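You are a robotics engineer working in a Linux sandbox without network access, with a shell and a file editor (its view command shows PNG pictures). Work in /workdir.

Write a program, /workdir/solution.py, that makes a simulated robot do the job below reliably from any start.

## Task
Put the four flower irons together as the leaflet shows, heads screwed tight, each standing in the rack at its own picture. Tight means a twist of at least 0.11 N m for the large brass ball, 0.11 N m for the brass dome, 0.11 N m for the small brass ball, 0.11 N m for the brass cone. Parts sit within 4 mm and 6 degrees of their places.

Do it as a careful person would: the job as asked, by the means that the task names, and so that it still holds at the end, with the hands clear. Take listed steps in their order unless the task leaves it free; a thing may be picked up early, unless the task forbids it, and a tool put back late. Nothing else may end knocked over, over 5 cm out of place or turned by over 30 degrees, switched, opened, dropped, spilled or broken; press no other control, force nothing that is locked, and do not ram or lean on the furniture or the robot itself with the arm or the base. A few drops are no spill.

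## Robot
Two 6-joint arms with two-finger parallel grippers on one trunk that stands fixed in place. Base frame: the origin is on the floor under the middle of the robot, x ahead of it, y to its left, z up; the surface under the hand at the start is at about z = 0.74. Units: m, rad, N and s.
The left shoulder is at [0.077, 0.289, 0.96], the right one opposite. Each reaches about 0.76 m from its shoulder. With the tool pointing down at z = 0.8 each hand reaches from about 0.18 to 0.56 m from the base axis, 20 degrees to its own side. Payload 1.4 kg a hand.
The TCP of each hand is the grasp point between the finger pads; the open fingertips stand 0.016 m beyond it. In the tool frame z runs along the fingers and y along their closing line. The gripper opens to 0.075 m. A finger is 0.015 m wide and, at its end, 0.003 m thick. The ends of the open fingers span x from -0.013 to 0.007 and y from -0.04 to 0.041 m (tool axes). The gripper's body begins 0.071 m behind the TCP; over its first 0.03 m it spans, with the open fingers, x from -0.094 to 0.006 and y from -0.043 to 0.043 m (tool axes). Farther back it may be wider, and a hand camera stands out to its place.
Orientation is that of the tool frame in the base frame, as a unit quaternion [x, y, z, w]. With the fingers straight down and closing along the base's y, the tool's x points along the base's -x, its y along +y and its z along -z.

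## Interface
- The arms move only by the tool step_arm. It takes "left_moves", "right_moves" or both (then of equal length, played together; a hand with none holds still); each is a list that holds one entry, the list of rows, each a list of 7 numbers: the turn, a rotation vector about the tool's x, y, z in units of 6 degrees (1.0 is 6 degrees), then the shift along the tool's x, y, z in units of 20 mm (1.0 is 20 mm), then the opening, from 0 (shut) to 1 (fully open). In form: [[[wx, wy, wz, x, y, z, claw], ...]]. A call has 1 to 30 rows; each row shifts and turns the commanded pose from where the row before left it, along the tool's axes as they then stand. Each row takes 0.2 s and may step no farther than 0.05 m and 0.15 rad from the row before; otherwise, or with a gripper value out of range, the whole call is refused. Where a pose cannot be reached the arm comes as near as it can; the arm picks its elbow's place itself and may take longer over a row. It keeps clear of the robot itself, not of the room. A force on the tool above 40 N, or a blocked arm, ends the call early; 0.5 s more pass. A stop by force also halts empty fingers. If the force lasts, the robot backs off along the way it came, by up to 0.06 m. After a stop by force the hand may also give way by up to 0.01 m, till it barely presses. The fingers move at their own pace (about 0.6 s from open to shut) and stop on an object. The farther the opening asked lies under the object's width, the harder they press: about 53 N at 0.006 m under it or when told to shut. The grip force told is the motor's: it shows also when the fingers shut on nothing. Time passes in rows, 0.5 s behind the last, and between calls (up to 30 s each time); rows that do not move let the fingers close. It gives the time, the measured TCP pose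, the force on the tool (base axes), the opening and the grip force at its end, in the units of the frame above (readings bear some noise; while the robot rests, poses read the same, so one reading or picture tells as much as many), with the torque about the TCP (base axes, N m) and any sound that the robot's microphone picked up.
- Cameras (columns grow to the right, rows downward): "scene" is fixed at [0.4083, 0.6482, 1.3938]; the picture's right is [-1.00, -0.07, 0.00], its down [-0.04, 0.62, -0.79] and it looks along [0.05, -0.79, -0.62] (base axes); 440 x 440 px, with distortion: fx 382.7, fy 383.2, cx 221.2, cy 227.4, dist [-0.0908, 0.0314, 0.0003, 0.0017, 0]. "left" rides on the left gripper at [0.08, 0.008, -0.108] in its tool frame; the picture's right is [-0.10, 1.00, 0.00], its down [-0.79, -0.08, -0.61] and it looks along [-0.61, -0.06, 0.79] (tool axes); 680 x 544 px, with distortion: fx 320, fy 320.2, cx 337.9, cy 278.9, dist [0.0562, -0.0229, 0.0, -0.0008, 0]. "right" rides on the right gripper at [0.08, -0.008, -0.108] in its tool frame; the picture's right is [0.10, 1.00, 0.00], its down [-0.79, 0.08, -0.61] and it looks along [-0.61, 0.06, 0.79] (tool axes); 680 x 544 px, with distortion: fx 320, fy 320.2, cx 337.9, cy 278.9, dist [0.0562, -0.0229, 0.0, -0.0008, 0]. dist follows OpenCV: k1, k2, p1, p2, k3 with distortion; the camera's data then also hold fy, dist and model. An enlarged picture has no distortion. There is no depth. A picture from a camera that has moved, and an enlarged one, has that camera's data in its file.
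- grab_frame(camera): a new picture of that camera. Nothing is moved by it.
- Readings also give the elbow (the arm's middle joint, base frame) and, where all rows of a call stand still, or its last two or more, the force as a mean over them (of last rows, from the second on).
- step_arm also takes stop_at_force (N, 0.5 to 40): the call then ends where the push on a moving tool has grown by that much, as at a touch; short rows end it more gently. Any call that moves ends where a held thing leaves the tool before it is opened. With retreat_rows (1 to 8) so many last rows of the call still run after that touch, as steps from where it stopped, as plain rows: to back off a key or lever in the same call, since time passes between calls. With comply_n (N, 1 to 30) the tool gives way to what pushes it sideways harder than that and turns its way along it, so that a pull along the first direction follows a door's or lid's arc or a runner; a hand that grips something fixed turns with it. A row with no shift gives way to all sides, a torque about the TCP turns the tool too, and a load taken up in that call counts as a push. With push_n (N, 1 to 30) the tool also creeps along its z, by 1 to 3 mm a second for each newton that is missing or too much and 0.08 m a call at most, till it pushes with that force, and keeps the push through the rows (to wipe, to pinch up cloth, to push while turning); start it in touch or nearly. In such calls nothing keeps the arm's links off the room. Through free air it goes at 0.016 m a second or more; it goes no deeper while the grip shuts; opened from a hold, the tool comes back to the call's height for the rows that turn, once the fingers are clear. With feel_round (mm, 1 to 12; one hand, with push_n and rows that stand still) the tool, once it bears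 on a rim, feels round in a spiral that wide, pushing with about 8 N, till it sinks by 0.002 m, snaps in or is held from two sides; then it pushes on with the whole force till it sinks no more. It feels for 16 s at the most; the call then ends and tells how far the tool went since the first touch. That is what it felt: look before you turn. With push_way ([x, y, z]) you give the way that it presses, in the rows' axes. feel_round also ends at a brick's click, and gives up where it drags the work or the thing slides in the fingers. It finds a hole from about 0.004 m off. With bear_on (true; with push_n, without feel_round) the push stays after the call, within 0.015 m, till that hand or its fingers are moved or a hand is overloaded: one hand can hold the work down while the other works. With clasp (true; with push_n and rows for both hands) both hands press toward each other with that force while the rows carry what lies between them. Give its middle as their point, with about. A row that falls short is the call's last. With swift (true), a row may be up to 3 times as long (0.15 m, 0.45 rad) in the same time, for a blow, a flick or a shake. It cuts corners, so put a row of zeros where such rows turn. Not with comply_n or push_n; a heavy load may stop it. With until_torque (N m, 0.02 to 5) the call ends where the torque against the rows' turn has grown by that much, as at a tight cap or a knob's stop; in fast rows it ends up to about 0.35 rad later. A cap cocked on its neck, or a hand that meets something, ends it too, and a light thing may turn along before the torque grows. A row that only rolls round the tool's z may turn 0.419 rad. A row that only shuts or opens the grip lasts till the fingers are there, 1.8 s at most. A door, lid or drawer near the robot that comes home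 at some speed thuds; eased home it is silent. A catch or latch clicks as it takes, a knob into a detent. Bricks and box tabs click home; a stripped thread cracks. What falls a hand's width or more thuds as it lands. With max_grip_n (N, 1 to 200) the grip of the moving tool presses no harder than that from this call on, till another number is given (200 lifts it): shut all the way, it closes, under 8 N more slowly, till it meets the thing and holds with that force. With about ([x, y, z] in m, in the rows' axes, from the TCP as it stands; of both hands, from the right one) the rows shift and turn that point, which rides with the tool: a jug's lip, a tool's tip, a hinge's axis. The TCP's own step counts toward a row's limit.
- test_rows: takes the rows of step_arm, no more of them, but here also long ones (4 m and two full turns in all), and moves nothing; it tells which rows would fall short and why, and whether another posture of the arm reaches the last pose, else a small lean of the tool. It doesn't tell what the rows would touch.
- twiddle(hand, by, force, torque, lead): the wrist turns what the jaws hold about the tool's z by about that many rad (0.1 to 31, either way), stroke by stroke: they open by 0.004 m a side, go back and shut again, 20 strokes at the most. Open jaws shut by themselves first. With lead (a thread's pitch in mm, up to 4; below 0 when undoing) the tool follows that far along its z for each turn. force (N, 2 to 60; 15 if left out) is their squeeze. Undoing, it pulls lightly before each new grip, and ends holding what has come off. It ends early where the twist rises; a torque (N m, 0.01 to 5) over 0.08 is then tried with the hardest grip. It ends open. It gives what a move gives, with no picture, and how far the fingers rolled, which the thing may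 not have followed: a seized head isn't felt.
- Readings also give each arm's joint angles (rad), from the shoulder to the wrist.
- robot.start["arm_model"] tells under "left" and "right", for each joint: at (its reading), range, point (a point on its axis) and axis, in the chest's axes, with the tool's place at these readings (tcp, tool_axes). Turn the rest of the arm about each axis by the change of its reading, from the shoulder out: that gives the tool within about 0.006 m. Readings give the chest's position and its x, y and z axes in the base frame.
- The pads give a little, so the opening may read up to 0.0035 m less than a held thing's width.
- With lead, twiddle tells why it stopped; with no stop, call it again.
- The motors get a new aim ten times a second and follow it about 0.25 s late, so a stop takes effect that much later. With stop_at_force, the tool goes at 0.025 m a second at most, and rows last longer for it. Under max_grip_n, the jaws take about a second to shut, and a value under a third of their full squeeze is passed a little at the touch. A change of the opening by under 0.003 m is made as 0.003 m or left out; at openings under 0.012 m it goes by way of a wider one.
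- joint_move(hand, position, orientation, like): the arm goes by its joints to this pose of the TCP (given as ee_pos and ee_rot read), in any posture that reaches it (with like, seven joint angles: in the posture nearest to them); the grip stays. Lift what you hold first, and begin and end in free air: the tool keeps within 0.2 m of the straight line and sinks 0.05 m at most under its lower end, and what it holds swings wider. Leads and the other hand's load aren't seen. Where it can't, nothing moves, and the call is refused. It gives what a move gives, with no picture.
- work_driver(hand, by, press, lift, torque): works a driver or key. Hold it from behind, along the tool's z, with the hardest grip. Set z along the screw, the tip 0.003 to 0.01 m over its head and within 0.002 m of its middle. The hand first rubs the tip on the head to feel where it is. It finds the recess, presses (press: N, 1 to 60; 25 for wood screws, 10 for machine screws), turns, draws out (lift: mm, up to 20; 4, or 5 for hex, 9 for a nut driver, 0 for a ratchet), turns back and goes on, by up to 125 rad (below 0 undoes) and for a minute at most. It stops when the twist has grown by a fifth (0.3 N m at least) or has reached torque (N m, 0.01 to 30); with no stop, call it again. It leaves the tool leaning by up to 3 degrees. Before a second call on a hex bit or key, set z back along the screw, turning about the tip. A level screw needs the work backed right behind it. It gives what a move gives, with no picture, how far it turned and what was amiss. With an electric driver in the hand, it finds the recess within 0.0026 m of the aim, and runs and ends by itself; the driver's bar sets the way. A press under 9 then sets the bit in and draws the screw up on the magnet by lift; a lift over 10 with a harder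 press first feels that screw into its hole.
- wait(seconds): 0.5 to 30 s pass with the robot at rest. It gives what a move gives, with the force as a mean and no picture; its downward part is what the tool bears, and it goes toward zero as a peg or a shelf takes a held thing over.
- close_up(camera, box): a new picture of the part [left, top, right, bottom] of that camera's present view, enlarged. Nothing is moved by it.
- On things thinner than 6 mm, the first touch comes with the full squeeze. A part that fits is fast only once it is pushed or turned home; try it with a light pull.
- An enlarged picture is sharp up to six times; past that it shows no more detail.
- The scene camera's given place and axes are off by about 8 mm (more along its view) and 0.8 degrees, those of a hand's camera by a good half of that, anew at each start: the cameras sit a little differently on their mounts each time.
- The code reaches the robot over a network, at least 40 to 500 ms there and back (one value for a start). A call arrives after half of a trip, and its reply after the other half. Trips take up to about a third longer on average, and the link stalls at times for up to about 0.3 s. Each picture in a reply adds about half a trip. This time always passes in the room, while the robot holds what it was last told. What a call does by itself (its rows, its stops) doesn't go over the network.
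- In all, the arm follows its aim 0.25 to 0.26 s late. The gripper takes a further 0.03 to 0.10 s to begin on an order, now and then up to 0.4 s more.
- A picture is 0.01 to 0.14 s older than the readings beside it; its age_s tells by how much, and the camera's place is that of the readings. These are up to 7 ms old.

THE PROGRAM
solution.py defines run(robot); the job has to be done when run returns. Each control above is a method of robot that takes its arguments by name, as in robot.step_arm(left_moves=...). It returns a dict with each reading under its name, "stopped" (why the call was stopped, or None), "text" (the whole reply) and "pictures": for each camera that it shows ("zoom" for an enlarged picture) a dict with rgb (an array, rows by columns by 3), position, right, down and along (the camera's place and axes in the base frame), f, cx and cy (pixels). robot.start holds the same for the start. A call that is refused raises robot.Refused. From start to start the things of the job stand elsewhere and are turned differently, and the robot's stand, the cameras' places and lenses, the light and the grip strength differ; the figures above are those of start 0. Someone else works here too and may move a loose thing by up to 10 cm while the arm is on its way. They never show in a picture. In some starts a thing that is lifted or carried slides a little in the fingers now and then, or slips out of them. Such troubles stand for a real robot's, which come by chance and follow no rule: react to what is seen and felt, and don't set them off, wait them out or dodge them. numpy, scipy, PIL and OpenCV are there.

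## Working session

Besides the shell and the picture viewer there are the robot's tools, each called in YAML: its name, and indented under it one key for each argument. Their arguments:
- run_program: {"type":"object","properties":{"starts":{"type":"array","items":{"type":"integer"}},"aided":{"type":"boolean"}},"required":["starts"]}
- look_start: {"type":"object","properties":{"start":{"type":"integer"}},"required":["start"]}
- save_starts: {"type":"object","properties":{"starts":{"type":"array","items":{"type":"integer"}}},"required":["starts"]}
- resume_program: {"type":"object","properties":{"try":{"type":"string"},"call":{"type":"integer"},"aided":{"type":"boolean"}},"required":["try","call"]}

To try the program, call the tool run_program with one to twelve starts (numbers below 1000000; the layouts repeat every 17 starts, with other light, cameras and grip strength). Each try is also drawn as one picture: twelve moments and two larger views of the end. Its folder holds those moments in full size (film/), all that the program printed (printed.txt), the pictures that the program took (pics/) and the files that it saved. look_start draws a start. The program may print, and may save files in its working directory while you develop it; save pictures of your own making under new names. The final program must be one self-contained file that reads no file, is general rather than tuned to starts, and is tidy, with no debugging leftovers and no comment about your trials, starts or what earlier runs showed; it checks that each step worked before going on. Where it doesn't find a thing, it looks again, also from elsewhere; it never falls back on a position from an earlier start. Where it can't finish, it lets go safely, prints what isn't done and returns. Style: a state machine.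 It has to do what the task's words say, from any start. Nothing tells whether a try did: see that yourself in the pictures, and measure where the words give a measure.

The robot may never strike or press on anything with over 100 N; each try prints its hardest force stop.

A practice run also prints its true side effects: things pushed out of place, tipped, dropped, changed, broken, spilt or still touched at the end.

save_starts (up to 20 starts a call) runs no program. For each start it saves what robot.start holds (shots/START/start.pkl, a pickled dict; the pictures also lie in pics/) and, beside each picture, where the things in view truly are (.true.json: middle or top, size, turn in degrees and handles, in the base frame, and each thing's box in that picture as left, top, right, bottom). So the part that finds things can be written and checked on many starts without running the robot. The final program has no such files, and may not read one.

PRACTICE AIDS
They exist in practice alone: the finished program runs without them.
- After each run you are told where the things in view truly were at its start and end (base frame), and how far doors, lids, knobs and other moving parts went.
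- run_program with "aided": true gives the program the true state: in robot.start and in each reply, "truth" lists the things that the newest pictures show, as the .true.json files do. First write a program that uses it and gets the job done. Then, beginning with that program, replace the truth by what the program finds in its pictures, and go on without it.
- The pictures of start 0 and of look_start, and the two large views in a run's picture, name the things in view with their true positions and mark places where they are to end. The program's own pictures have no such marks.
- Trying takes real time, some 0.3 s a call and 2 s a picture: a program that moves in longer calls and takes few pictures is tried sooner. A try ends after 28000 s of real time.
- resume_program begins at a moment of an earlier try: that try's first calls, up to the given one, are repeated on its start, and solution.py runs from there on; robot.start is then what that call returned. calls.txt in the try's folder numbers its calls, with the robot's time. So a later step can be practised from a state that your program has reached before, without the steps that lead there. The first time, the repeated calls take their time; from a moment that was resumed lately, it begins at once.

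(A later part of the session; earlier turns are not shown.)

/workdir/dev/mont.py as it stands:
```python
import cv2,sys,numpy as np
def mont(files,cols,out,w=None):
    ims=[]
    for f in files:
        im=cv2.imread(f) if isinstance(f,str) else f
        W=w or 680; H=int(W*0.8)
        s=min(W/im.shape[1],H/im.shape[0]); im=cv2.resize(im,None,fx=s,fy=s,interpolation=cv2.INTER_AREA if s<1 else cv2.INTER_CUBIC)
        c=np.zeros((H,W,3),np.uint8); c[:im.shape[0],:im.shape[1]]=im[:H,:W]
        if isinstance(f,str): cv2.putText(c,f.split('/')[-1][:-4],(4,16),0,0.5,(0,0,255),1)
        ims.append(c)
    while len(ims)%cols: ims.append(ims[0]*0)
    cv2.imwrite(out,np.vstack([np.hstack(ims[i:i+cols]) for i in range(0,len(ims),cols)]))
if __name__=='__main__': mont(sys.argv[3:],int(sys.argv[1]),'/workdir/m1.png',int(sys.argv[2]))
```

```bash
cd /workdir; cat src/a_geometry.py src/e_arm.py
```

```text
import cv2
import numpy as np
from scipy.spatial.transform import Rotation

MM = 0.001
DEG = np.pi / 180
EX, EY, UP = np.eye(3)
TABLE_Z = 0.74
HANDS = ("left", "right")


# ---------------------------------------------------------------- geometry

def unit(v):
    v = np.asarray(v, float)
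    return v / np.maximum(np.linalg.norm(v, axis=-1, keepdims=True), 1e-12)


def norm(v):
    return float(np.linalg.norm(v))


def flat(v):
    return np.array([v[0], v[1], 0.0])


def heading(v):
    return float(np.arctan2(v[1], v[0]))


def wrap(angle):
    return (angle + np.pi) % (2 * np.pi) - np.pi


def angle_between(a, b):
    return float(np.arccos(np.clip(unit(a) @ unit(b), -1, 1)))


def rot(vector):
    return cv2.Rodrigues(np.asarray(vector, float))[0]


def rotvec(matrix):
    return Rotation.from_matrix(matrix).as_rotvec()


def turning(a, b):
    """The smallest rotation that takes direction a to direction b."""
    axis = np.cross(unit(a), unit(b))
    if norm(axis) < 1e-9:
        axis = np.cross(a, EX if abs(a[0]) < 0.9 else EY)
    return rot(unit(axis) * angle_between(a, b))


class Pose:
    """A rigid placement, or an array of them: axes R (as columns) and origin p."""

    def __init__(self, R=None, p=(0, 0, 0)):
        self.R = np.eye(3) if R is None else np.asarray(R, float)
        self.p = np.asarray(p, float)

    def __matmul__(self, other):
        return Pose(self.R @ other.R, (self.R @ other.p[..., None])[..., 0] + self.p)

    def __getitem__(self, pick):
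        return Pose(self.R[pick], self.p[pick])

    @property
    def axis(self):
        return self.R[..., 2]

    def inv(self):
        back = np.swapaxes(self.R, -1, -2)
        return Pose(back, -(back @ self.p[..., None])[..., 0])

    def at(self, points):
        return np.asarray(points, float) @ self.R.T + self.p

    def local(self, points):
        return (np.asarray(points, float) - self.p) @ self.R

    def shifted(self, shift):
        return Pose(self.R, self.p + shift)

    def turned(self, R, about):
        return Pose(R, about - R @ about) @ self

    def nudged(self, twist):
        """Moved by a twist: a shift, then a rotation vector about the origin."""
        return Pose(rot(twist[3:]) @ self.R, self.p + twist[:3])

    def minus(self, other):
        return np.r_[self.p - other.p, rotvec(self.R @ other.R.T)]

    def towards(self, other, share):
        return self.nudged(other.minus(self) * share)


def stack(poses):
    return Pose([pose.R for pose in poses], [pose.p for pose in poses])


def spin(axis, angle):
    """Rotations about the x, y or z axis (0, 1, 2) by an array of angles."""
    i, j = (axis + 1) % 3, (axis + 2) % 3
    R = np.zeros(np.shape(angle) + (3, 3))
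    R[..., axis, axis] = 1
    R[..., i, i] = R[..., j, j] = np.cos(angle)
    R[..., j, i], R[..., i, j] = np.sin(angle), -np.sin(angle)
    return R


def along(point, axis):
    """The pose of a round part with its foot at point and its z along axis."""
    return Pose(turning(UP, axis), point)


def hand_axes(azimuth, pitch, roll=0.0):
    """Tool axes: pointing down, pitched outward, turned to azimuth, rolled."""
    return spin(2, azimuth) @ spin(1, np.pi - pitch) @ spin(2, roll)


# ---------------------------------------------------------------- kinematics

class Chain:
    """One arm's kinematics in closed form, with both arms' joint angles in the same sense."""

    def __init__(self, model, chest):
        point = np.array(model["point"]) + chest
        self.sign = np.array([model["axis"][0][2], 1, 1, 1, model["axis"][0][2], model["axis"][0][2]])
        self.zero = np.array([0, 0, 0, 0, np.pi / 2, 0])
        self.low, self.high = np.sort([self.angles(ends) for ends in np.array(model["range"]).T], axis=0)
        self.base = np.r_[point[0, :2], point[1, 2]]
        self.lead = norm(point[1] - self.base)
        self.upper, self.fore = norm(point[3] - point[1]), norm(point[4] - point[3])
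        q = self.angles(model["at"])
        self.bend = np.arccos((point[4, 2] - point[3, 2]) / self.fore) - q[1] - q[2]
        hand = spin(2, q[0]) @ spin(1, q[1] + q[2] + q[3]) @ UP
        self.neck = (point[5] - point[4]) @ hand
        self.tip = np.array(model["tool_axes"]) @ (model["tcp"] + chest - point[4] - self.neck * hand)

    def angles(self, reading):
        return self.sign * (np.asarray(reading, float)[[0, 1, 3, 4, 5, 6]] - self.zero)

    def frames(self, q):
        """The tool's pose, and a point on each joint's axis and that axis."""
        q = np.moveaxis(np.asarray(q, float), -1, 0)
        plane = spin(2, q[0])
        out, side, up = plane[..., 0], plane[..., 1], plane[..., 2]

        def link(length, angle):
            return length * (out * np.sin(angle)[..., None] + up * np.cos(angle)[..., None])

        shoulder = self.base + self.lead * out
        elbow = shoulder + link(self.upper, q[1])
        wrist = elbow + link(self.fore, q[1] + q[2] + self.bend)
        centre = wrist + link(self.neck, q[1] + q[2] + q[3])
        pitched = plane @ spin(1, q[1] + q[2] + q[3])
        R = pitched @ spin(0, q[4]) @ spin(2, q[5])
        points = np.stack([self.base + 0 * out, shoulder, elbow, wrist, centre, centre], -2)
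        axes = np.stack([up, side, side, side, pitched[..., 0], R[..., 2]], -2)
        return Pose(R, centre + R @ self.tip), points, axes

    def pose(self, q):
        return self.frames(q)[0]

    def solve(self, pose):
        """Joint angles for tool poses, and the room left to the nearest limit (rad; under 0: none)."""
        centre = pose.p - pose.R @ self.tip - self.base
        azimuth = np.arctan2(centre[..., 1], centre[..., 0])
        R = spin(2, -azimuth) @ pose.R
        pitch = np.arctan2(R[..., 0, 2], R[..., 2, 2]) % (2 * np.pi)
        yaw = -np.arcsin(np.clip(R[..., 1, 2], -1, 1))
        roll = np.arctan2(R[..., 1, 0], R[..., 1, 1])
        out = np.hypot(centre[..., 0], centre[..., 1]) - self.lead - self.neck * np.sin(pitch)
        up = centre[..., 2] - self.neck * np.cos(pitch)
        reach = np.hypot(out, up)
        cosine = (reach ** 2 - self.upper ** 2 - self.fore ** 2) / (2 * self.upper * self.fore)
        knee = np.arccos(np.clip(cosine, -1, 1))
        lift = np.arctan2(out, up) - np.arctan2(self.fore * np.sin(knee), self.upper + self.fore * np.cos(knee))
        q = np.stack([azimuth, lift, knee - self.bend, wrap(pitch - lift - knee + self.bend), yaw, roll], -1)
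        room = np.minimum(q - self.low, self.high - q).min(-1)
        return q, np.minimum(room, 12 * (self.upper + self.fore - 0.004 - reach))

    def twists(self, q, about):
        """How a point that rides on the tool shifts and turns with each joint."""
        _, points, axes = self.frames(q)
        return np.r_[np.cross(axes, about - points).T, axes.T]

    def loads(self, q):
        """Rough moments of the arm's own weight about its joints (N m)."""
        tool, points, axes = self.frames(q)
        middles = (points[..., 1:3, :] + points[..., 2:4, :]) / 2
        lumps = np.concatenate([middles, points[..., 4:, :], (tool @ Pose(p=[-0.035, 0, -0.09])).p[..., None, :]], -2)
        borne = np.triu(np.ones((6, 5)), -1) * [11.8, 8.8, 3.9, 3.4, 5.9]
        return (np.cross(UP, borne @ lumps - borne.sum(1)[:, None] * points) * axes).sum(-1)


# ---------------------------------------------------------------- the arms

class Link:
    """The robot's calls, and its newest readings."""

    def __init__(self, robot):
        self.robot, self.readings = robot, dict(robot.start)

    def call(self, name, **arguments):
        reply = getattr(self.robot, name)(**arguments)
        self.readings.update(reply)
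        return reply


class Arm:
    """One arm: moves its tool to true poses, works its fingers and takes its pictures."""

    OPEN = 0.075
    BAND = np.array([2.0, 5.5, 3.0, 3.0, 3.0, 3.5]) * 1e-3

    def __init__(self, link, name):
        self.link, self.name = link, name
        self.chain = Chain(link.readings["arm_model"][name], np.array(link.readings["chest position"]))
        self.errors = Errors(self.chain)
        self.mount, self.tint = Pose(), np.zeros(2)
        self.q, self.swing = self.chain.angles(self.reading("joint angles")), 0.0
        self.aim, self.slack, self.claw = self.q, np.zeros(6), 1.0
        self.update()

    def reading(self, what):
        return self.link.readings[f"{self.name}_{what}"]

    def update(self):
        q = self.chain.angles(self.reading("joint angles"))
        told = self.chain.pose(q).p
        q = q + np.linalg.pinv(self.chain.twists(q, told)[:3]) @ (self.reading("ee_pos") - told)
        self.swing = float(np.clip(self.swing + (q[0] - self.q[0]) / (0.1 * DEG), -1, 1))
        self.q = q

    @property
    def pose(self):
        return self.errors.pose(self.q, self.swing)

    @property
    def width(self):
        return self.reading("grip_width")

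    def play(self, path, **options):
        """Take the command along a path of joint readings; tells why it was stopped, if it was."""
        path = np.r_[[self.aim], path]
        poses = self.chain.pose(path)
        steps = poses[:-1].inv() @ poses[1:]
        rows = np.c_[rotvec(steps.R) / (6 * DEG), steps.p / 0.02, np.full(len(path) - 1, self.claw)]
        for first in range(0, len(rows), 30):
            reply = self.link.call("step_arm", **{f"{self.name}_moves": [rows[first:first + 30].tolist()]}, **options)
            self.update()
            if reply["stopped"]:
                self.aim, self.slack = self.q, np.zeros(6)
                return reply["stopped"]
        for change in np.diff(path, axis=0):
            self.slack = np.clip(self.slack + change, -self.BAND, self.BAND)
        self.aim = path[-1]
        return None

    def paced(self, path, pace, turn):
        """A dense path thinned to rows of at most this shift and turn, eased at both ends."""
        poses = self.chain.pose(path)
        steps = poses[:-1].inv() @ poses[1:]
        cost = np.maximum(np.linalg.norm(steps.p, axis=1) / pace, np.linalg.norm(rotvec(steps.R), axis=1) / turn)
        run = np.r_[0, np.cumsum(np.maximum(cost, np.abs(np.diff(path, axis=0)).max(1) / 0.2) + 1e-9)]
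        count = int(np.ceil(run[-1]))
        lengths = np.r_[0.5, np.ones(count - 1), 0.5] if count > 3 else np.ones(count)
        marks = np.cumsum(lengths) / lengths.sum() * run[-1]
        return np.array([np.interp(marks, run, column) for column in path.T]).T

    def sweep(self, corners, pace=0.04, turn=0.13):
        """Move the joints in straight lines through these readings."""
        corners = np.r_[[self.aim], corners]
        path = np.concatenate([np.linspace(a, b, 40) for a, b in zip(corners, corners[1:])])
        return self.play(self.paced(path, pace, turn))

    def glide(self, goal, pace=0.008, turn=0.08, **options):
        """Move the tool in a straight line to a true pose, allowing for the joints' friction."""
        start, shares = self.pose, np.linspace(0, 1, 12)
        path, _ = self.errors.solve(stack([start.towards(goal, share) for share in shares]))
        lag = self.BAND * np.tanh((path - path[0]) / self.BAND)
        offset = np.outer(np.maximum(1 - 3 * shares, 0), self.aim - path[0])
        return self.play(self.paced(path + lag + offset, pace, turn), **options)

    def nudge(self, twist, about=None, give=(1, 1, 1, 1, 1, 1), **options):
        """Shift and turn the tool a little from where it has got to, taking up the joints' slack."""
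        joints = self.chain.twists(self.q, self.pose.p if about is None else about)
        weighted = joints / np.reshape(give, (6, 1))
        change = np.linalg.solve(weighted.T @ weighted + 1e-6 * np.eye(6), weighted.T @ (twist / np.array(give)))
        urge = np.clip(np.abs(change) / 1.5e-3, 0, 1) ** 2
        goal = self.aim + change + 0.7 * urge * (self.BAND * np.sign(change) - self.slack)
        return self.play(self.paced(np.linspace(self.aim, goal, 4), 0.003, 0.03), **options)

    def settle(self, goal, within=0.8 * MM, tries=6):
        """Correct the tool till it is read at the goal; tells how far off it still is."""
        for _ in range(tries):
            miss = goal.minus(self.pose)
            if norm(miss[:3]) < within and norm(miss[3:]) < 0.8 * DEG:
                break
            self.nudge(miss)
        return norm(goal.p - self.pose.p)

    def grip(self, width, force=None):
        """Open or shut the fingers to a width, or on a thing with at most this force."""
        self.claw = float(np.clip(width / self.OPEN, 0, 1))
        self.play([self.aim], **({"max_grip_n": force} if force else {}))

    def develop(self, data):
        picture = Picture(data, self.tint)
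        picture.hand, picture.joints, picture.swing, picture.tool = self.name, self.q, self.swing, self.pose
        picture.pose = picture.tool @ self.mount @ self.chain.pose(self.q).inv() @ picture.told
        picture.hidden |= Fingers(self.width).shadow(picture, picture.tool)
        return picture

    def look(self):
        data = self.link.call("grab_frame", camera=self.name)["pictures"][self.name]
        self.update()
        return self.develop(data)

    def camera(self, tool):
        return tool @ self.lens

    def zoom(self, points, margin):
        """An enlarged picture that holds these points with a margin (m) round them."""
        local = self.camera(self.pose).local(points)
        uv = local[:, :2] / local[:, 2:] * self.focal + self.centre
        half = np.ptp(uv, axis=0) / 2 + margin * self.focal / local[:, 2].min()
        half = np.clip((half / self.centre).max(), max(1 / 6, 0.2 * MM * self.focal / local[:, 2].min()), 0.95) * self.size / 2
        middle = np.clip((uv.min(0) + uv.max(0)) / 2, half, self.size - half)
        box = np.rint(np.r_[middle - half, middle + half]).tolist()
        data = self.link.call("close_up", camera=self.name, box=box)["pictures"]["zoom"]
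        self.update()
        return self.develop(data)

    def find_fingers(self, data):
        """Learn the picture's tint, and where the camera sits, from the open fingers."""
        colours = log_colours(np.ascontiguousarray(data["rgb"]), 1)
        rows, cols = colours.shape[:2]
        body = colours[int(0.82 * rows):int(0.95 * rows), int(0.3 * cols):int(0.7 * cols), 1:]
        self.tint = np.median(body, (0, 1)) + [0.13, 0.035]
        picture = Picture(data, self.tint)
        picture.pose = self.chain.pose(self.q).inv() @ picture.told
        found = fit(Fingers(self.width), Pose(), spread(4 * MM, 0.4 * DEG), [picture], tries=3000)
        self.mount = found.pose.inv()
        self.lens = self.mount @ picture.pose
        self.focal, self.centre, self.size = picture.f, picture.centre, picture.size
        return found.support
```

```bash
cd /workdir; cat dev/exp.py dev/src.py
```

```text
from src import *
import time,json,os
LOG=None
def say(*a):
    global LOG
    if LOG is None: LOG=open('log.txt','w')
    print(*a,file=LOG,flush=True)
class DevLink(Link):
    n=0; truth=None
    def call(s,name,**k):
        s.n+=1; r=super().call(name,**k)
        if r.get('truth'): s.truth=r['truth']
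        if name not in('grab_frame','close_up'):
            extra=[l for l in r['text'].split('\n') if not l.startswith(('left_','right_','chest','time_s','left joints','right joints','truth'))]
            h=k.get('hand') or ('left' if 'left_moves' in k else 'right')
            if s.loud or extra: say('  #',s.n,name,h,'t',r['time_s'],r[h+'_ee_pos'],'F',r[h+'_force'],'T',r[h+'_torque'],'w',r[h+'_grip_width'],r[h+'_gripper_force'],extra)
        return r
    loud=False
def mm(x): return (np.asarray(x)*1e3).round(1)
def tw(x): return (np.asarray(x)*[1e3,1e3,1e3,57.3,57.3,57.3]).round(1)
def axes(az,p,r=0): return hand_axes(az*DEG,p*DEG,r*DEG)
class Exp:
    def __init__(s,robot,state=None):
        if state:
            st=pickle.load(open(state,'rb')); s.__dict__.update(st); s.link.robot=robot; s.link.readings.update(robot.start); return
        s.link=DevLink(robot); s.link.truth=robot.start.get('truth'); s.arms={h:Arm(s.link,h) for h in HANDS}
        for h in HANDS: say(h,'fingers',s.arms[h].find_fingers(robot.start['pictures'][h]),tw(s.arms[h].mount.minus(Pose())))
        s.cal=Calibration({h:s.arms[h].errors for h in HANDS}); s.T0=list(s.link.truth)
    def save(s,name='state.pkl'):
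        r=s.link.robot; s.link.robot=None; pics=s.link.readings.pop('pictures',None)
        pickle.dump(dict(s.__dict__),open(name,'wb')); s.link.robot=r; say('saved',name,'at call',s.link.n)
    def things(s,name,T=None): return [t for t in (T or s.link.truth) if t['name']==name]
    def show(s,*names):
        for t in s.link.truth:
            if any(n in t['name'] for n in names): say('    T',t['name'],t['centre'],t['yaw'],t['tilt'],{k:v for k,v in t.items() if k not in('name','centre','size','yaw','tilt','foot_top_z','box')})
    def go(s,h,pose,via=()):
        a=s.arms[h]; q,room=a.errors.solve(stack([*via,pose]))
        if room.min()<0: say('UNREACHABLE',h,pose.p,room); return False
        a.sweep(q); return True
    def park(s,h):
        sg=1 if h=='left' else -1; s.go(h,Pose(axes(10*sg,0),[0.27,0.36*sg,0.99]))
    def calibrate(s,n=9):
        t=s.things('iron rack',s.T0)[0]; P=Pose(spin(2,t['yaw']*DEG),t['centre'][:2]+[0.74]); s.cal.new_rack(P); s.cal.solve(); rng=np.random.default_rng(1); s.park('left')
        for h in ('right','left'):
            a=s.arms[h]; k=0
            while k<n:
                X=P.at([rng.uniform(-.08,.08),0,0.04]); az=heading(X-a.chain.base)/DEG+rng.uniform(-45,45)
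                R=axes(az,rng.uniform(-25,55),rng.uniform(-80,80)*(rng.random()<0.6))
                p=X-R@(np.array([0.08,0,-0.108])+np.array([-0.42,0,0.91])*rng.uniform(0.25,0.38)); T=Pose(R,p)
                if p[2]<0.87 or T.at([.08,0,-.108])[2]<0.87 or p[0]>0.58 or T.at([-0.09,0,-0.08])[0]>0.62 or T.at([.08,0,-.108])[0]<0.2: continue
                if a.errors.solve(T)[1]<0.08: continue
                s.go(h,T); pic=a.look(); k+=1
                cov=s.cal.doubt(pic,s.cal.rack().at(Rack.middle)) if len(s.cal.views) else spread(20*MM,3*DEG)
                if k<3: cov=spread(20*MM,3*DEG)
                F=fit(Rack(),s.cal.rack(),cov,[pic],tries=4000 if k<4 else 1500)
                say(h,k,'sup %.2f seen %.2f'%(F.support,F.seen),tw(F.pose.minus(s.cal.rack())),'sd',tw(np.sqrt(np.diag(cov))))
                if F.support>0.7: s.cal.add(pic,F)
            s.park(h)
        say('rack',s.cal.racks,'truth',t['centre'],t['yaw'])
        for h in HANDS: say(h,(s.arms[h].errors.values/Errors.PRIOR).round(1))
def keep(pic,name,**k):
    pickle.dump(dict(rgb=pic.rgb,f=pic.f,centre=pic.centre,pose=pic.pose,tool=pic.tool,hidden=np.packbits(pic.hidden),tint=None,hand=pic.hand,**k),open(name+'.pk','wb'))
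def unkeep(name,fmax=1e9):
    d=pickle.load(open(name,'rb')); R=d['pose'].R; hid=np.unpackbits(d['hidden'])[:d['rgb'][...,0].size].reshape(d['rgb'].shape[:2])
    if d['f']>fmax:
        k=0.5; d['rgb']=cv2.resize(d['rgb'],None,fx=k,fy=k,interpolation=cv2.INTER_AREA); d['f']*=k; d['centre']=(d['centre']+0.5)*k-0.5; hid=cv2.resize(hid,d['rgb'].shape[1::-1])
    pic=Picture(dict(rgb=d['rgb'],f=d['f'],cx=d['centre'][0],cy=d['centre'][1],right=R[:,0],down=R[:,1],along=R[:,2],position=d['pose'].p),d['tnt'])
    pic.hidden=hid; pic.tool=d['tool']; pic.d=d; return pic
SH={'iron handle':HANDLE,'heat guard':GUARD,'large brass ball':LARGE_BALL,'brass dome':DOME,'small brass ball':SMALL_BALL,'brass cone':CONE}
def gauge(e):
    t=e.things('iron rack',e.T0)[0]; return e.cal.rack()@Pose(spin(2,t['yaw']*DEG),t['centre'][:2]+[0.74]).inv()
NOV=[0]
def seefit(a,shape,guess,cov,pic=None,front=(),tag='',pts=None):
    pic=pic or a.zoom(guess.at([[0,0,0],[0,0,shape.length]]) if pts is None else pts,0.03)
    F=fit(shape,guess,cov,[pic],front); NOV[0]+=1
    cv2.imwrite('ov_%02d_%s.png'%(NOV[0],tag),overlay(pic,[(shape,F.pose)],in_front=front))
    say('  fit',NOV[0],tag,'sup %.2f seen %.2f'%(F.support,F.seen),tw(F.pose.minus(guess)),'sd',tw(np.sqrt(np.diag(np.linalg.inv(F.information+np.linalg.inv(cov))))))
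    return F,pic
def grasp(part,s,depth,R): return Pose(R,part.at([0,0,s])-R@[0,0,depth])
def put_handle(e,t,hole,tilt=-28):
    a=e.arms['left']; G=gauge(e); hd=t['yaw']+90; ax=G.R@spin(2,hd*DEG)@EX
    P=along(G.at(t['centre'])-ax*0.0695,ax); T=grasp(P,0.086,0.009,axes(heading(ax)/DEG,tilt)); a.grip(0.042)
    e.go('left',T.shifted(UP*0.03-0.01*ax),via=[Pose(axes(hd,0),T.p+[-.02,0,.12])])
    F,_=seefit(a,HANDLE,P,spread([3*MM,3*MM,1*MM],[0.3*DEG,0.3*DEG,2*DEG]),tag='lying'); P=F.pose
    T=grasp(P,0.086,0.0105,axes(heading(P.axis)/DEG,tilt)); a.glide(T); say('at grasp',tw(a.pose.minus(T))); say('settled',mm(a.settle(T)))
    a.grip(0,40); held=a.pose.inv()@P; say('width',a.width,a.reading('gripper_force'))
    a.glide(a.pose.shifted(UP*0.03-0.01*ax))
    H=e.cal.rack().at([Rack.HOLES_X[hole],0,Rack.TOP]); az=heading(H-a.chain.base)
    def tool_for(held,foot):
        R=axes(az/DEG,90+tilt); R=turning(R@held.axis,UP)@R; return Pose(R,foot-R@held.p)
    e.go('left',tool_for(held,H+UP*0.02),via=[Pose(axes(hd,10),T.p+[-.02,0,.13]),tool_for(held,H+UP*0.07-0.04*EX)])
    pic=a.look(); F,_=seefit(a,HANDLE,a.pose@held,spread(1.5*MM,1.5*DEG),pic=pic,tag='held'); held=a.pose.inv()@F.pose; say('held',mm(held.p),held.axis)
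    a.glide(tool_for(held,H+UP*0.005),pace=0.004)
    for i in range(4):
        pic=a.look(); F,_=seefit(a,HANDLE,a.pose@held,spread(0.5*MM,0.5*DEG),pic=pic,tag='held')
        R,_=seefit(a,Rack(),e.cal.rack(),e.cal.doubt(pic,e.cal.rack().at(Rack.middle)),pic=pic,tag='rack',front=[(HANDLE,F.pose)])
        miss=np.r_[R.pose.at([Rack.HOLES_X[hole],0,Rack.TOP+0.004])-F.pose.p,rotvec(turning(F.pose.axis,UP))]; say('miss',tw(miss))
        if norm(miss[:2])<0.0008: break
        a.nudge(miss,F.pose.p)
    e.link.loud=True; T=a.pose
    for dz in (10,20,30,38,44,50):
        st=a.glide(T.shifted(-UP*dz*MM),pace=0.004); say(dz,st,tw(a.pose.minus(T)),'foot',mm((a.pose@held).p-H))
    a.grip(0.045); a.glide(a.pose.shifted(-0.04*a.pose.axis)); pic=a.look(); e.show('handle','rack'); e.link.loud=False
    return H
def truepose(e,t):
    G=gauge(e); sh=SH[t['name']]; assert t['tilt']<3
    return along(G.at(np.array(t['centre'])-UP*sh.length/2),UP)
def pick_upright(e,h,t,s,depth,pitch,force=40,daz=0):
    a=e.arms[h]; sh=SH[t['name']]; P=truepose(e,t); az=heading(P.p-a.chain.base)/DEG+daz; R=axes(az,pitch); a.grip(2*sh.radius_at(s)+0.02)
    T=grasp(P,s,depth,R); e.go(h,T.shifted(UP*0.02-0.02*T.axis),via=[Pose(axes(az,20),T.p+[0,0,.16])])
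    F,_=seefit(a,sh,P,spread([3*MM,3*MM,1*MM],0.3*DEG),tag='stand'); P=F.pose
    T=grasp(P,s,depth,R); a.glide(T); say('settled',mm(a.settle(T))); a.grip(0,force); held=a.pose.inv()@P; say('width',a.width,a.reading('gripper_force'))
    a.glide(a.pose.shifted(UP*0.05)); return held
def hover(e,h,sh,held,hole,front=(),daz=0,gap=0.004):
    a=e.arms[h]; HP=along(e.cal.rack().at([Rack.HOLES_X[hole],0,0.0125]),UP); tip=HP.at([0,0,HANDLE.length]); az=heading(tip-a.chain.base)/DEG+daz
    def tool_for(held,foot):
        R=axes(az,angle_between(held.axis,-UP)/DEG); R=turning(R@held.axis,UP)@R; return Pose(R,foot-R@held.p)
    T=tool_for(held,tip+UP*0.02); e.go(h,T,via=[a.pose.shifted(UP*0.15),T.shifted(UP*0.02-0.04*EX)])
    pic=a.look(); F,_=seefit(a,sh,a.pose@held,spread(1.5*MM,2*DEG),tag='held'); held=a.pose.inv()@F.pose; say('held',mm(held.p),held.axis)
    a.glide(tool_for(held,tip+UP*gap),pace=0.004)
    for i in range(5):
        pic=a.zoom([tip+UP*0.03,tip-UP*0.07],0.015); F,_=seefit(a,sh,a.pose@held,spread(0.5*MM,0.5*DEG),pic=pic,tag='held')
        R,_=seefit(a,HANDLE,HP,spread([1.5*MM,1.5*MM,1*MM],0.7*DEG),pic=pic,tag='handle',front=[(sh,F.pose)]+[(GUARD,HP@Pose(p=[0,0,0.099]))]*len(front))
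        miss=np.r_[R.pose.at([0,0,HANDLE.length+gap])-F.pose.p,rotvec(turning(F.pose.axis,UP))]; say('miss',tw(miss))
        if norm(miss[:2])<0.0007: break
        a.nudge(miss,F.pose.p)
    return held,R.pose
def near(e,name,xy): return min(e.things(name,e.T0),key=lambda t:norm(np.array(t['centre'][:2])-xy))
def stairs(e,a,sh,held,measure,gaps,tag=''):
    """measure(pic,F)-> target point for the foot at zero gap"""
    for gap in gaps:
        pic=measure(None,None); F,_=seefit(a,sh,a.pose@held,spread(0.6*MM,0.6*DEG),pic=pic,tag='held'); tgt=measure(pic,F)
        miss=np.r_[tgt+UP*gap*MM-F.pose.p,rotvec(turning(F.pose.axis,UP))]; say('stair: off',mm(F.pose.p-tgt),'tilt',tw(miss)[3:5])
        T=a.pose; a.nudge(miss,F.pose.p); say('   went',tw(a.pose.minus(T)),'asked',tw(miss))
    return tgt
def put_handle2(e,t,hole,tilt=-28):
    a=e.arms['left']; G=gauge(e); hd=t['yaw']+90; ax=G.R@spin(2,hd*DEG)@EX
    P=along(G.at(t['centre'])-ax*0.0695,ax); T=grasp(P,0.086,0.009,axes(heading(ax)/DEG,tilt)); a.grip(0.042)
    e.go('left',T.shifted(UP*0.03-0.01*ax),via=[Pose(axes(hd,0),T.p+[-.02,0,.12])])
    F,_=seefit(a,HANDLE,P,spread([3*MM,3*MM,1*MM],[0.3*DEG,0.3*DEG,2*DEG]),tag='lying'); P=F.pose
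    T=grasp(P,0.086,0.0105,axes(heading(P.axis)/DEG,tilt)); a.glide(T); say('settled',mm(a.settle(T)))
    a.grip(0,40); held=a.pose.inv()@P; say('width',a.width,a.reading('gripper_force'))
    a.glide(a.pose.shifted(UP*0.03-0.01*ax))
    H=e.cal.rack().at([Rack.HOLES_X[hole],0,Rack.TOP]); az=heading(H-a.chain.base)
    def tool_for(held,foot):
        R=axes(az/DEG,90+tilt); R=turning(R@held.axis,UP)@R; return Pose(R,foot-R@held.p)
    e.go('left',tool_for(held,H+UP*0.04),via=[Pose(axes(hd,10),T.p+[-.02,0,.13]),tool_for(held,H+UP*0.07-0.04*EX)])
    pic=a.look(); F,_=seefit(a,HANDLE,a.pose@held,spread(1.5*MM,1.5*DEG),pic=pic,tag='held'); held=a.pose.inv()@F.pose
    a.glide(tool_for(held,H+UP*0.022),pace=0.004)
    def measure(pic,F):
        if pic is None: return a.look()
        R,_=seefit(a,Rack(),e.cal.rack(),e.cal.doubt(pic,e.cal.rack().at(Rack.middle)),pic=pic,tag='rack',front=[(HANDLE,F.pose)])
        return R.pose.at([Rack.HOLES_X[hole],0,Rack.TOP])-0.0015*unit(flat(H-a.chain.base))
    stairs(e,a,HANDLE,held,measure,(12,5,-8))
    a.nudge(np.r_[0,0,H[2]-0.038-(a.pose@held).p[2],0,0,0]); say('foot',mm((a.pose@held).p-H))
    a.grip(0.045); a.glide(a.pose.shifted(-0.05*a.pose.axis)); pic=a.look(); e.show('handle','rack')
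    a.glide(a.pose.shifted(-0.05*a.pose.axis),pace=0.02)
    return H
def hover2(e,h,sh,held,hole,gaps,front=(),daz=0):
    a=e.arms[h]; HP=along(e.cal.rack().at([Rack.HOLES_X[hole],0,0.0125]),UP); tip=HP.at([0,0,HANDLE.length]); az=heading(tip-a.chain.base)/DEG+daz
    def tool_for(held,foot):
        R=axes(az,angle_between(held.axis,-UP)/DEG); R=turning(R@held.axis,UP)@R; return Pose(R,foot-R@held.p)
    T=tool_for(held,tip+UP*0.035); e.go(h,T,via=[T.shifted(-UP*0.09-0.1*EX),T.shifted(UP*0.005-0.05*EX)])
    F,_=seefit(a,sh,a.pose@held,spread(1.5*MM,2*DEG),tag='held'); held=a.pose.inv()@F.pose; say('held',mm(held.p),held.axis)
    a.glide(tool_for(held,tip+UP*0.02),pace=0.004)
    def measure(pic,F):
        if pic is None: return a.zoom([tip+UP*0.04,tip-UP*0.07],0.015)
        R,_=seefit(a,HANDLE,HP,spread([1.5*MM,1.5*MM,1*MM],0.7*DEG),pic=pic,tag='handle',front=[(sh,F.pose)]+[(GUARD,HP@Pose(p=[0,0,0.099]))]*len(front))
        e.HP=R.pose; return R.pose.at([0,0,HANDLE.length])
    stairs(e,a,sh,held,measure,gaps)
    return held,e.HP
def snap(a,HP,name,lo=0.11,hi=0.17):
    pic=a.zoom([HP.at([0,0,lo]),HP.at([0,0,hi])],0.01); cv2.imwrite(name+'.png',pic.rgb[...,::-1]); return pic
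def rel(e,head='dome'):
    T=e.link.truth; hd=[t for t in T if head in t['name']]; hs=[t for t in T if 'iron handle' in t['name'] and t['tilt']<60]
    if hd and hs:
        a,b=hd[0],hs[0]; say('   REL yaw',(a['yaw']-b['yaw'])%360,'head',a['yaw'],'handle',b['yaw'],'dist',mm(norm(np.array(a['centre'])-b['centre'])),b['centre'],b['tilt'])
def stroke(a,axis,angle,step=0.15,**k):
    T=a.pose; n=int(abs(angle)/step)+1; poses=stack([T.turned(rot(axis.axis*angle*i/n),axis.p) for i in range(n+1)])
    path,room=a.errors.solve(poses); lag=a.BAND*np.tanh((path-path[0])/a.BAND)
    return a.play((path+lag)[1:],**k)
def take_out(e,h,hole,s=0.060,p=70,depth=0.012,head=DOME):
    a=e.arms[h]; HP=along(e.cal.rack().at([Rack.HOLES_X[hole],0,0.0125]),UP); az=heading(HP.p-a.chain.base)/DEG; a.grip(0.04)
    T=grasp(HP,s,depth,axes(az,p)); back=-unit(flat(T.axis))
    e.go(h,T.shifted(0.035*back+0.01*UP),via=[T.shifted(0.07*back+0.08*UP)])
    F,_=seefit(a,HANDLE,HP,spread([1.5*MM,1.5*MM,1*MM],0.5*DEG),pic=a.look(),tag='inrack',front=[(Rack(),e.cal.rack()),(GUARD,HP@Pose(p=[0,0,0.099]))])
    HP=along(np.r_[F.pose.at([0,0,s])[:2],HP.p[2]],UP); T=grasp(HP,s,depth,axes(az,p)); a.glide(T); say('settled',mm(a.settle(T)))
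    e.link.loud=True; a.grip(0,25); held=a.pose.inv()@HP; T=a.pose
    for dz in (10,25,45):
        a.glide(T.shifted(UP*dz*MM),pace=0.004); say('lift',tw(a.pose.minus(T))); a.look(); e.show('rack'); rel(e)
    a.grip(0,200); return held
import glob,sys,json,pickle
def text(upto='z'): return ''.join(open(f).read() for f in sorted(glob.glob('/workdir/src/*.py')) if f.split('/')[-1][0]<=upto)
for f in sorted(glob.glob('/workdir/src/*.py')): exec(compile(open(f).read(),f,'exec'),globals())
np.set_printoptions(precision=4,suppress=True,linewidth=200)
def loadpic(f,tint=(0.17,0.03)):
    d=json.load(open(f[:-3]+'json')); d['rgb']=cv2.imread(f)[...,::-1]; return Picture(d,tint)
def tint_of(f):
    c=log_colours(cv2.imread(f)[...,::-1],1)[440:520,200:480].reshape(-1,3); return np.median(c,0)[1:]+[0.13,0.035]
def overlay(pic,items,crop=None,scale=1,in_front=()):
    im=cv2.resize(np.ascontiguousarray(pic.rgb[...,::-1]),None,fx=scale,fy=scale,interpolation=cv2.INTER_CUBIC); U=[]
    for shape,pose in items:
        s=Sight(pic,shape,pose,pose.p,in_front,4)
        if len(s.uv)==0: continue
        g,ok=s.offsets(3); U.append(s.uv)
        for u,o,gg in zip(s.uv,ok,g): cv2.circle(im,tuple(int(x) for x in ((u+0.5)*scale-0.5)*16),12,(0,255,0) if o and abs(gg)<1.5 else (0,0,255),-1,cv2.LINE_AA,4)
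    if crop and U:
        U=np.vstack(U)*scale; a=np.maximum(U.min(0)-crop,0).astype(int); b=(U.max(0)+crop).astype(int); im=im[a[1]:b[1],a[0]:b[0]]
    return im
from mont import mont
```

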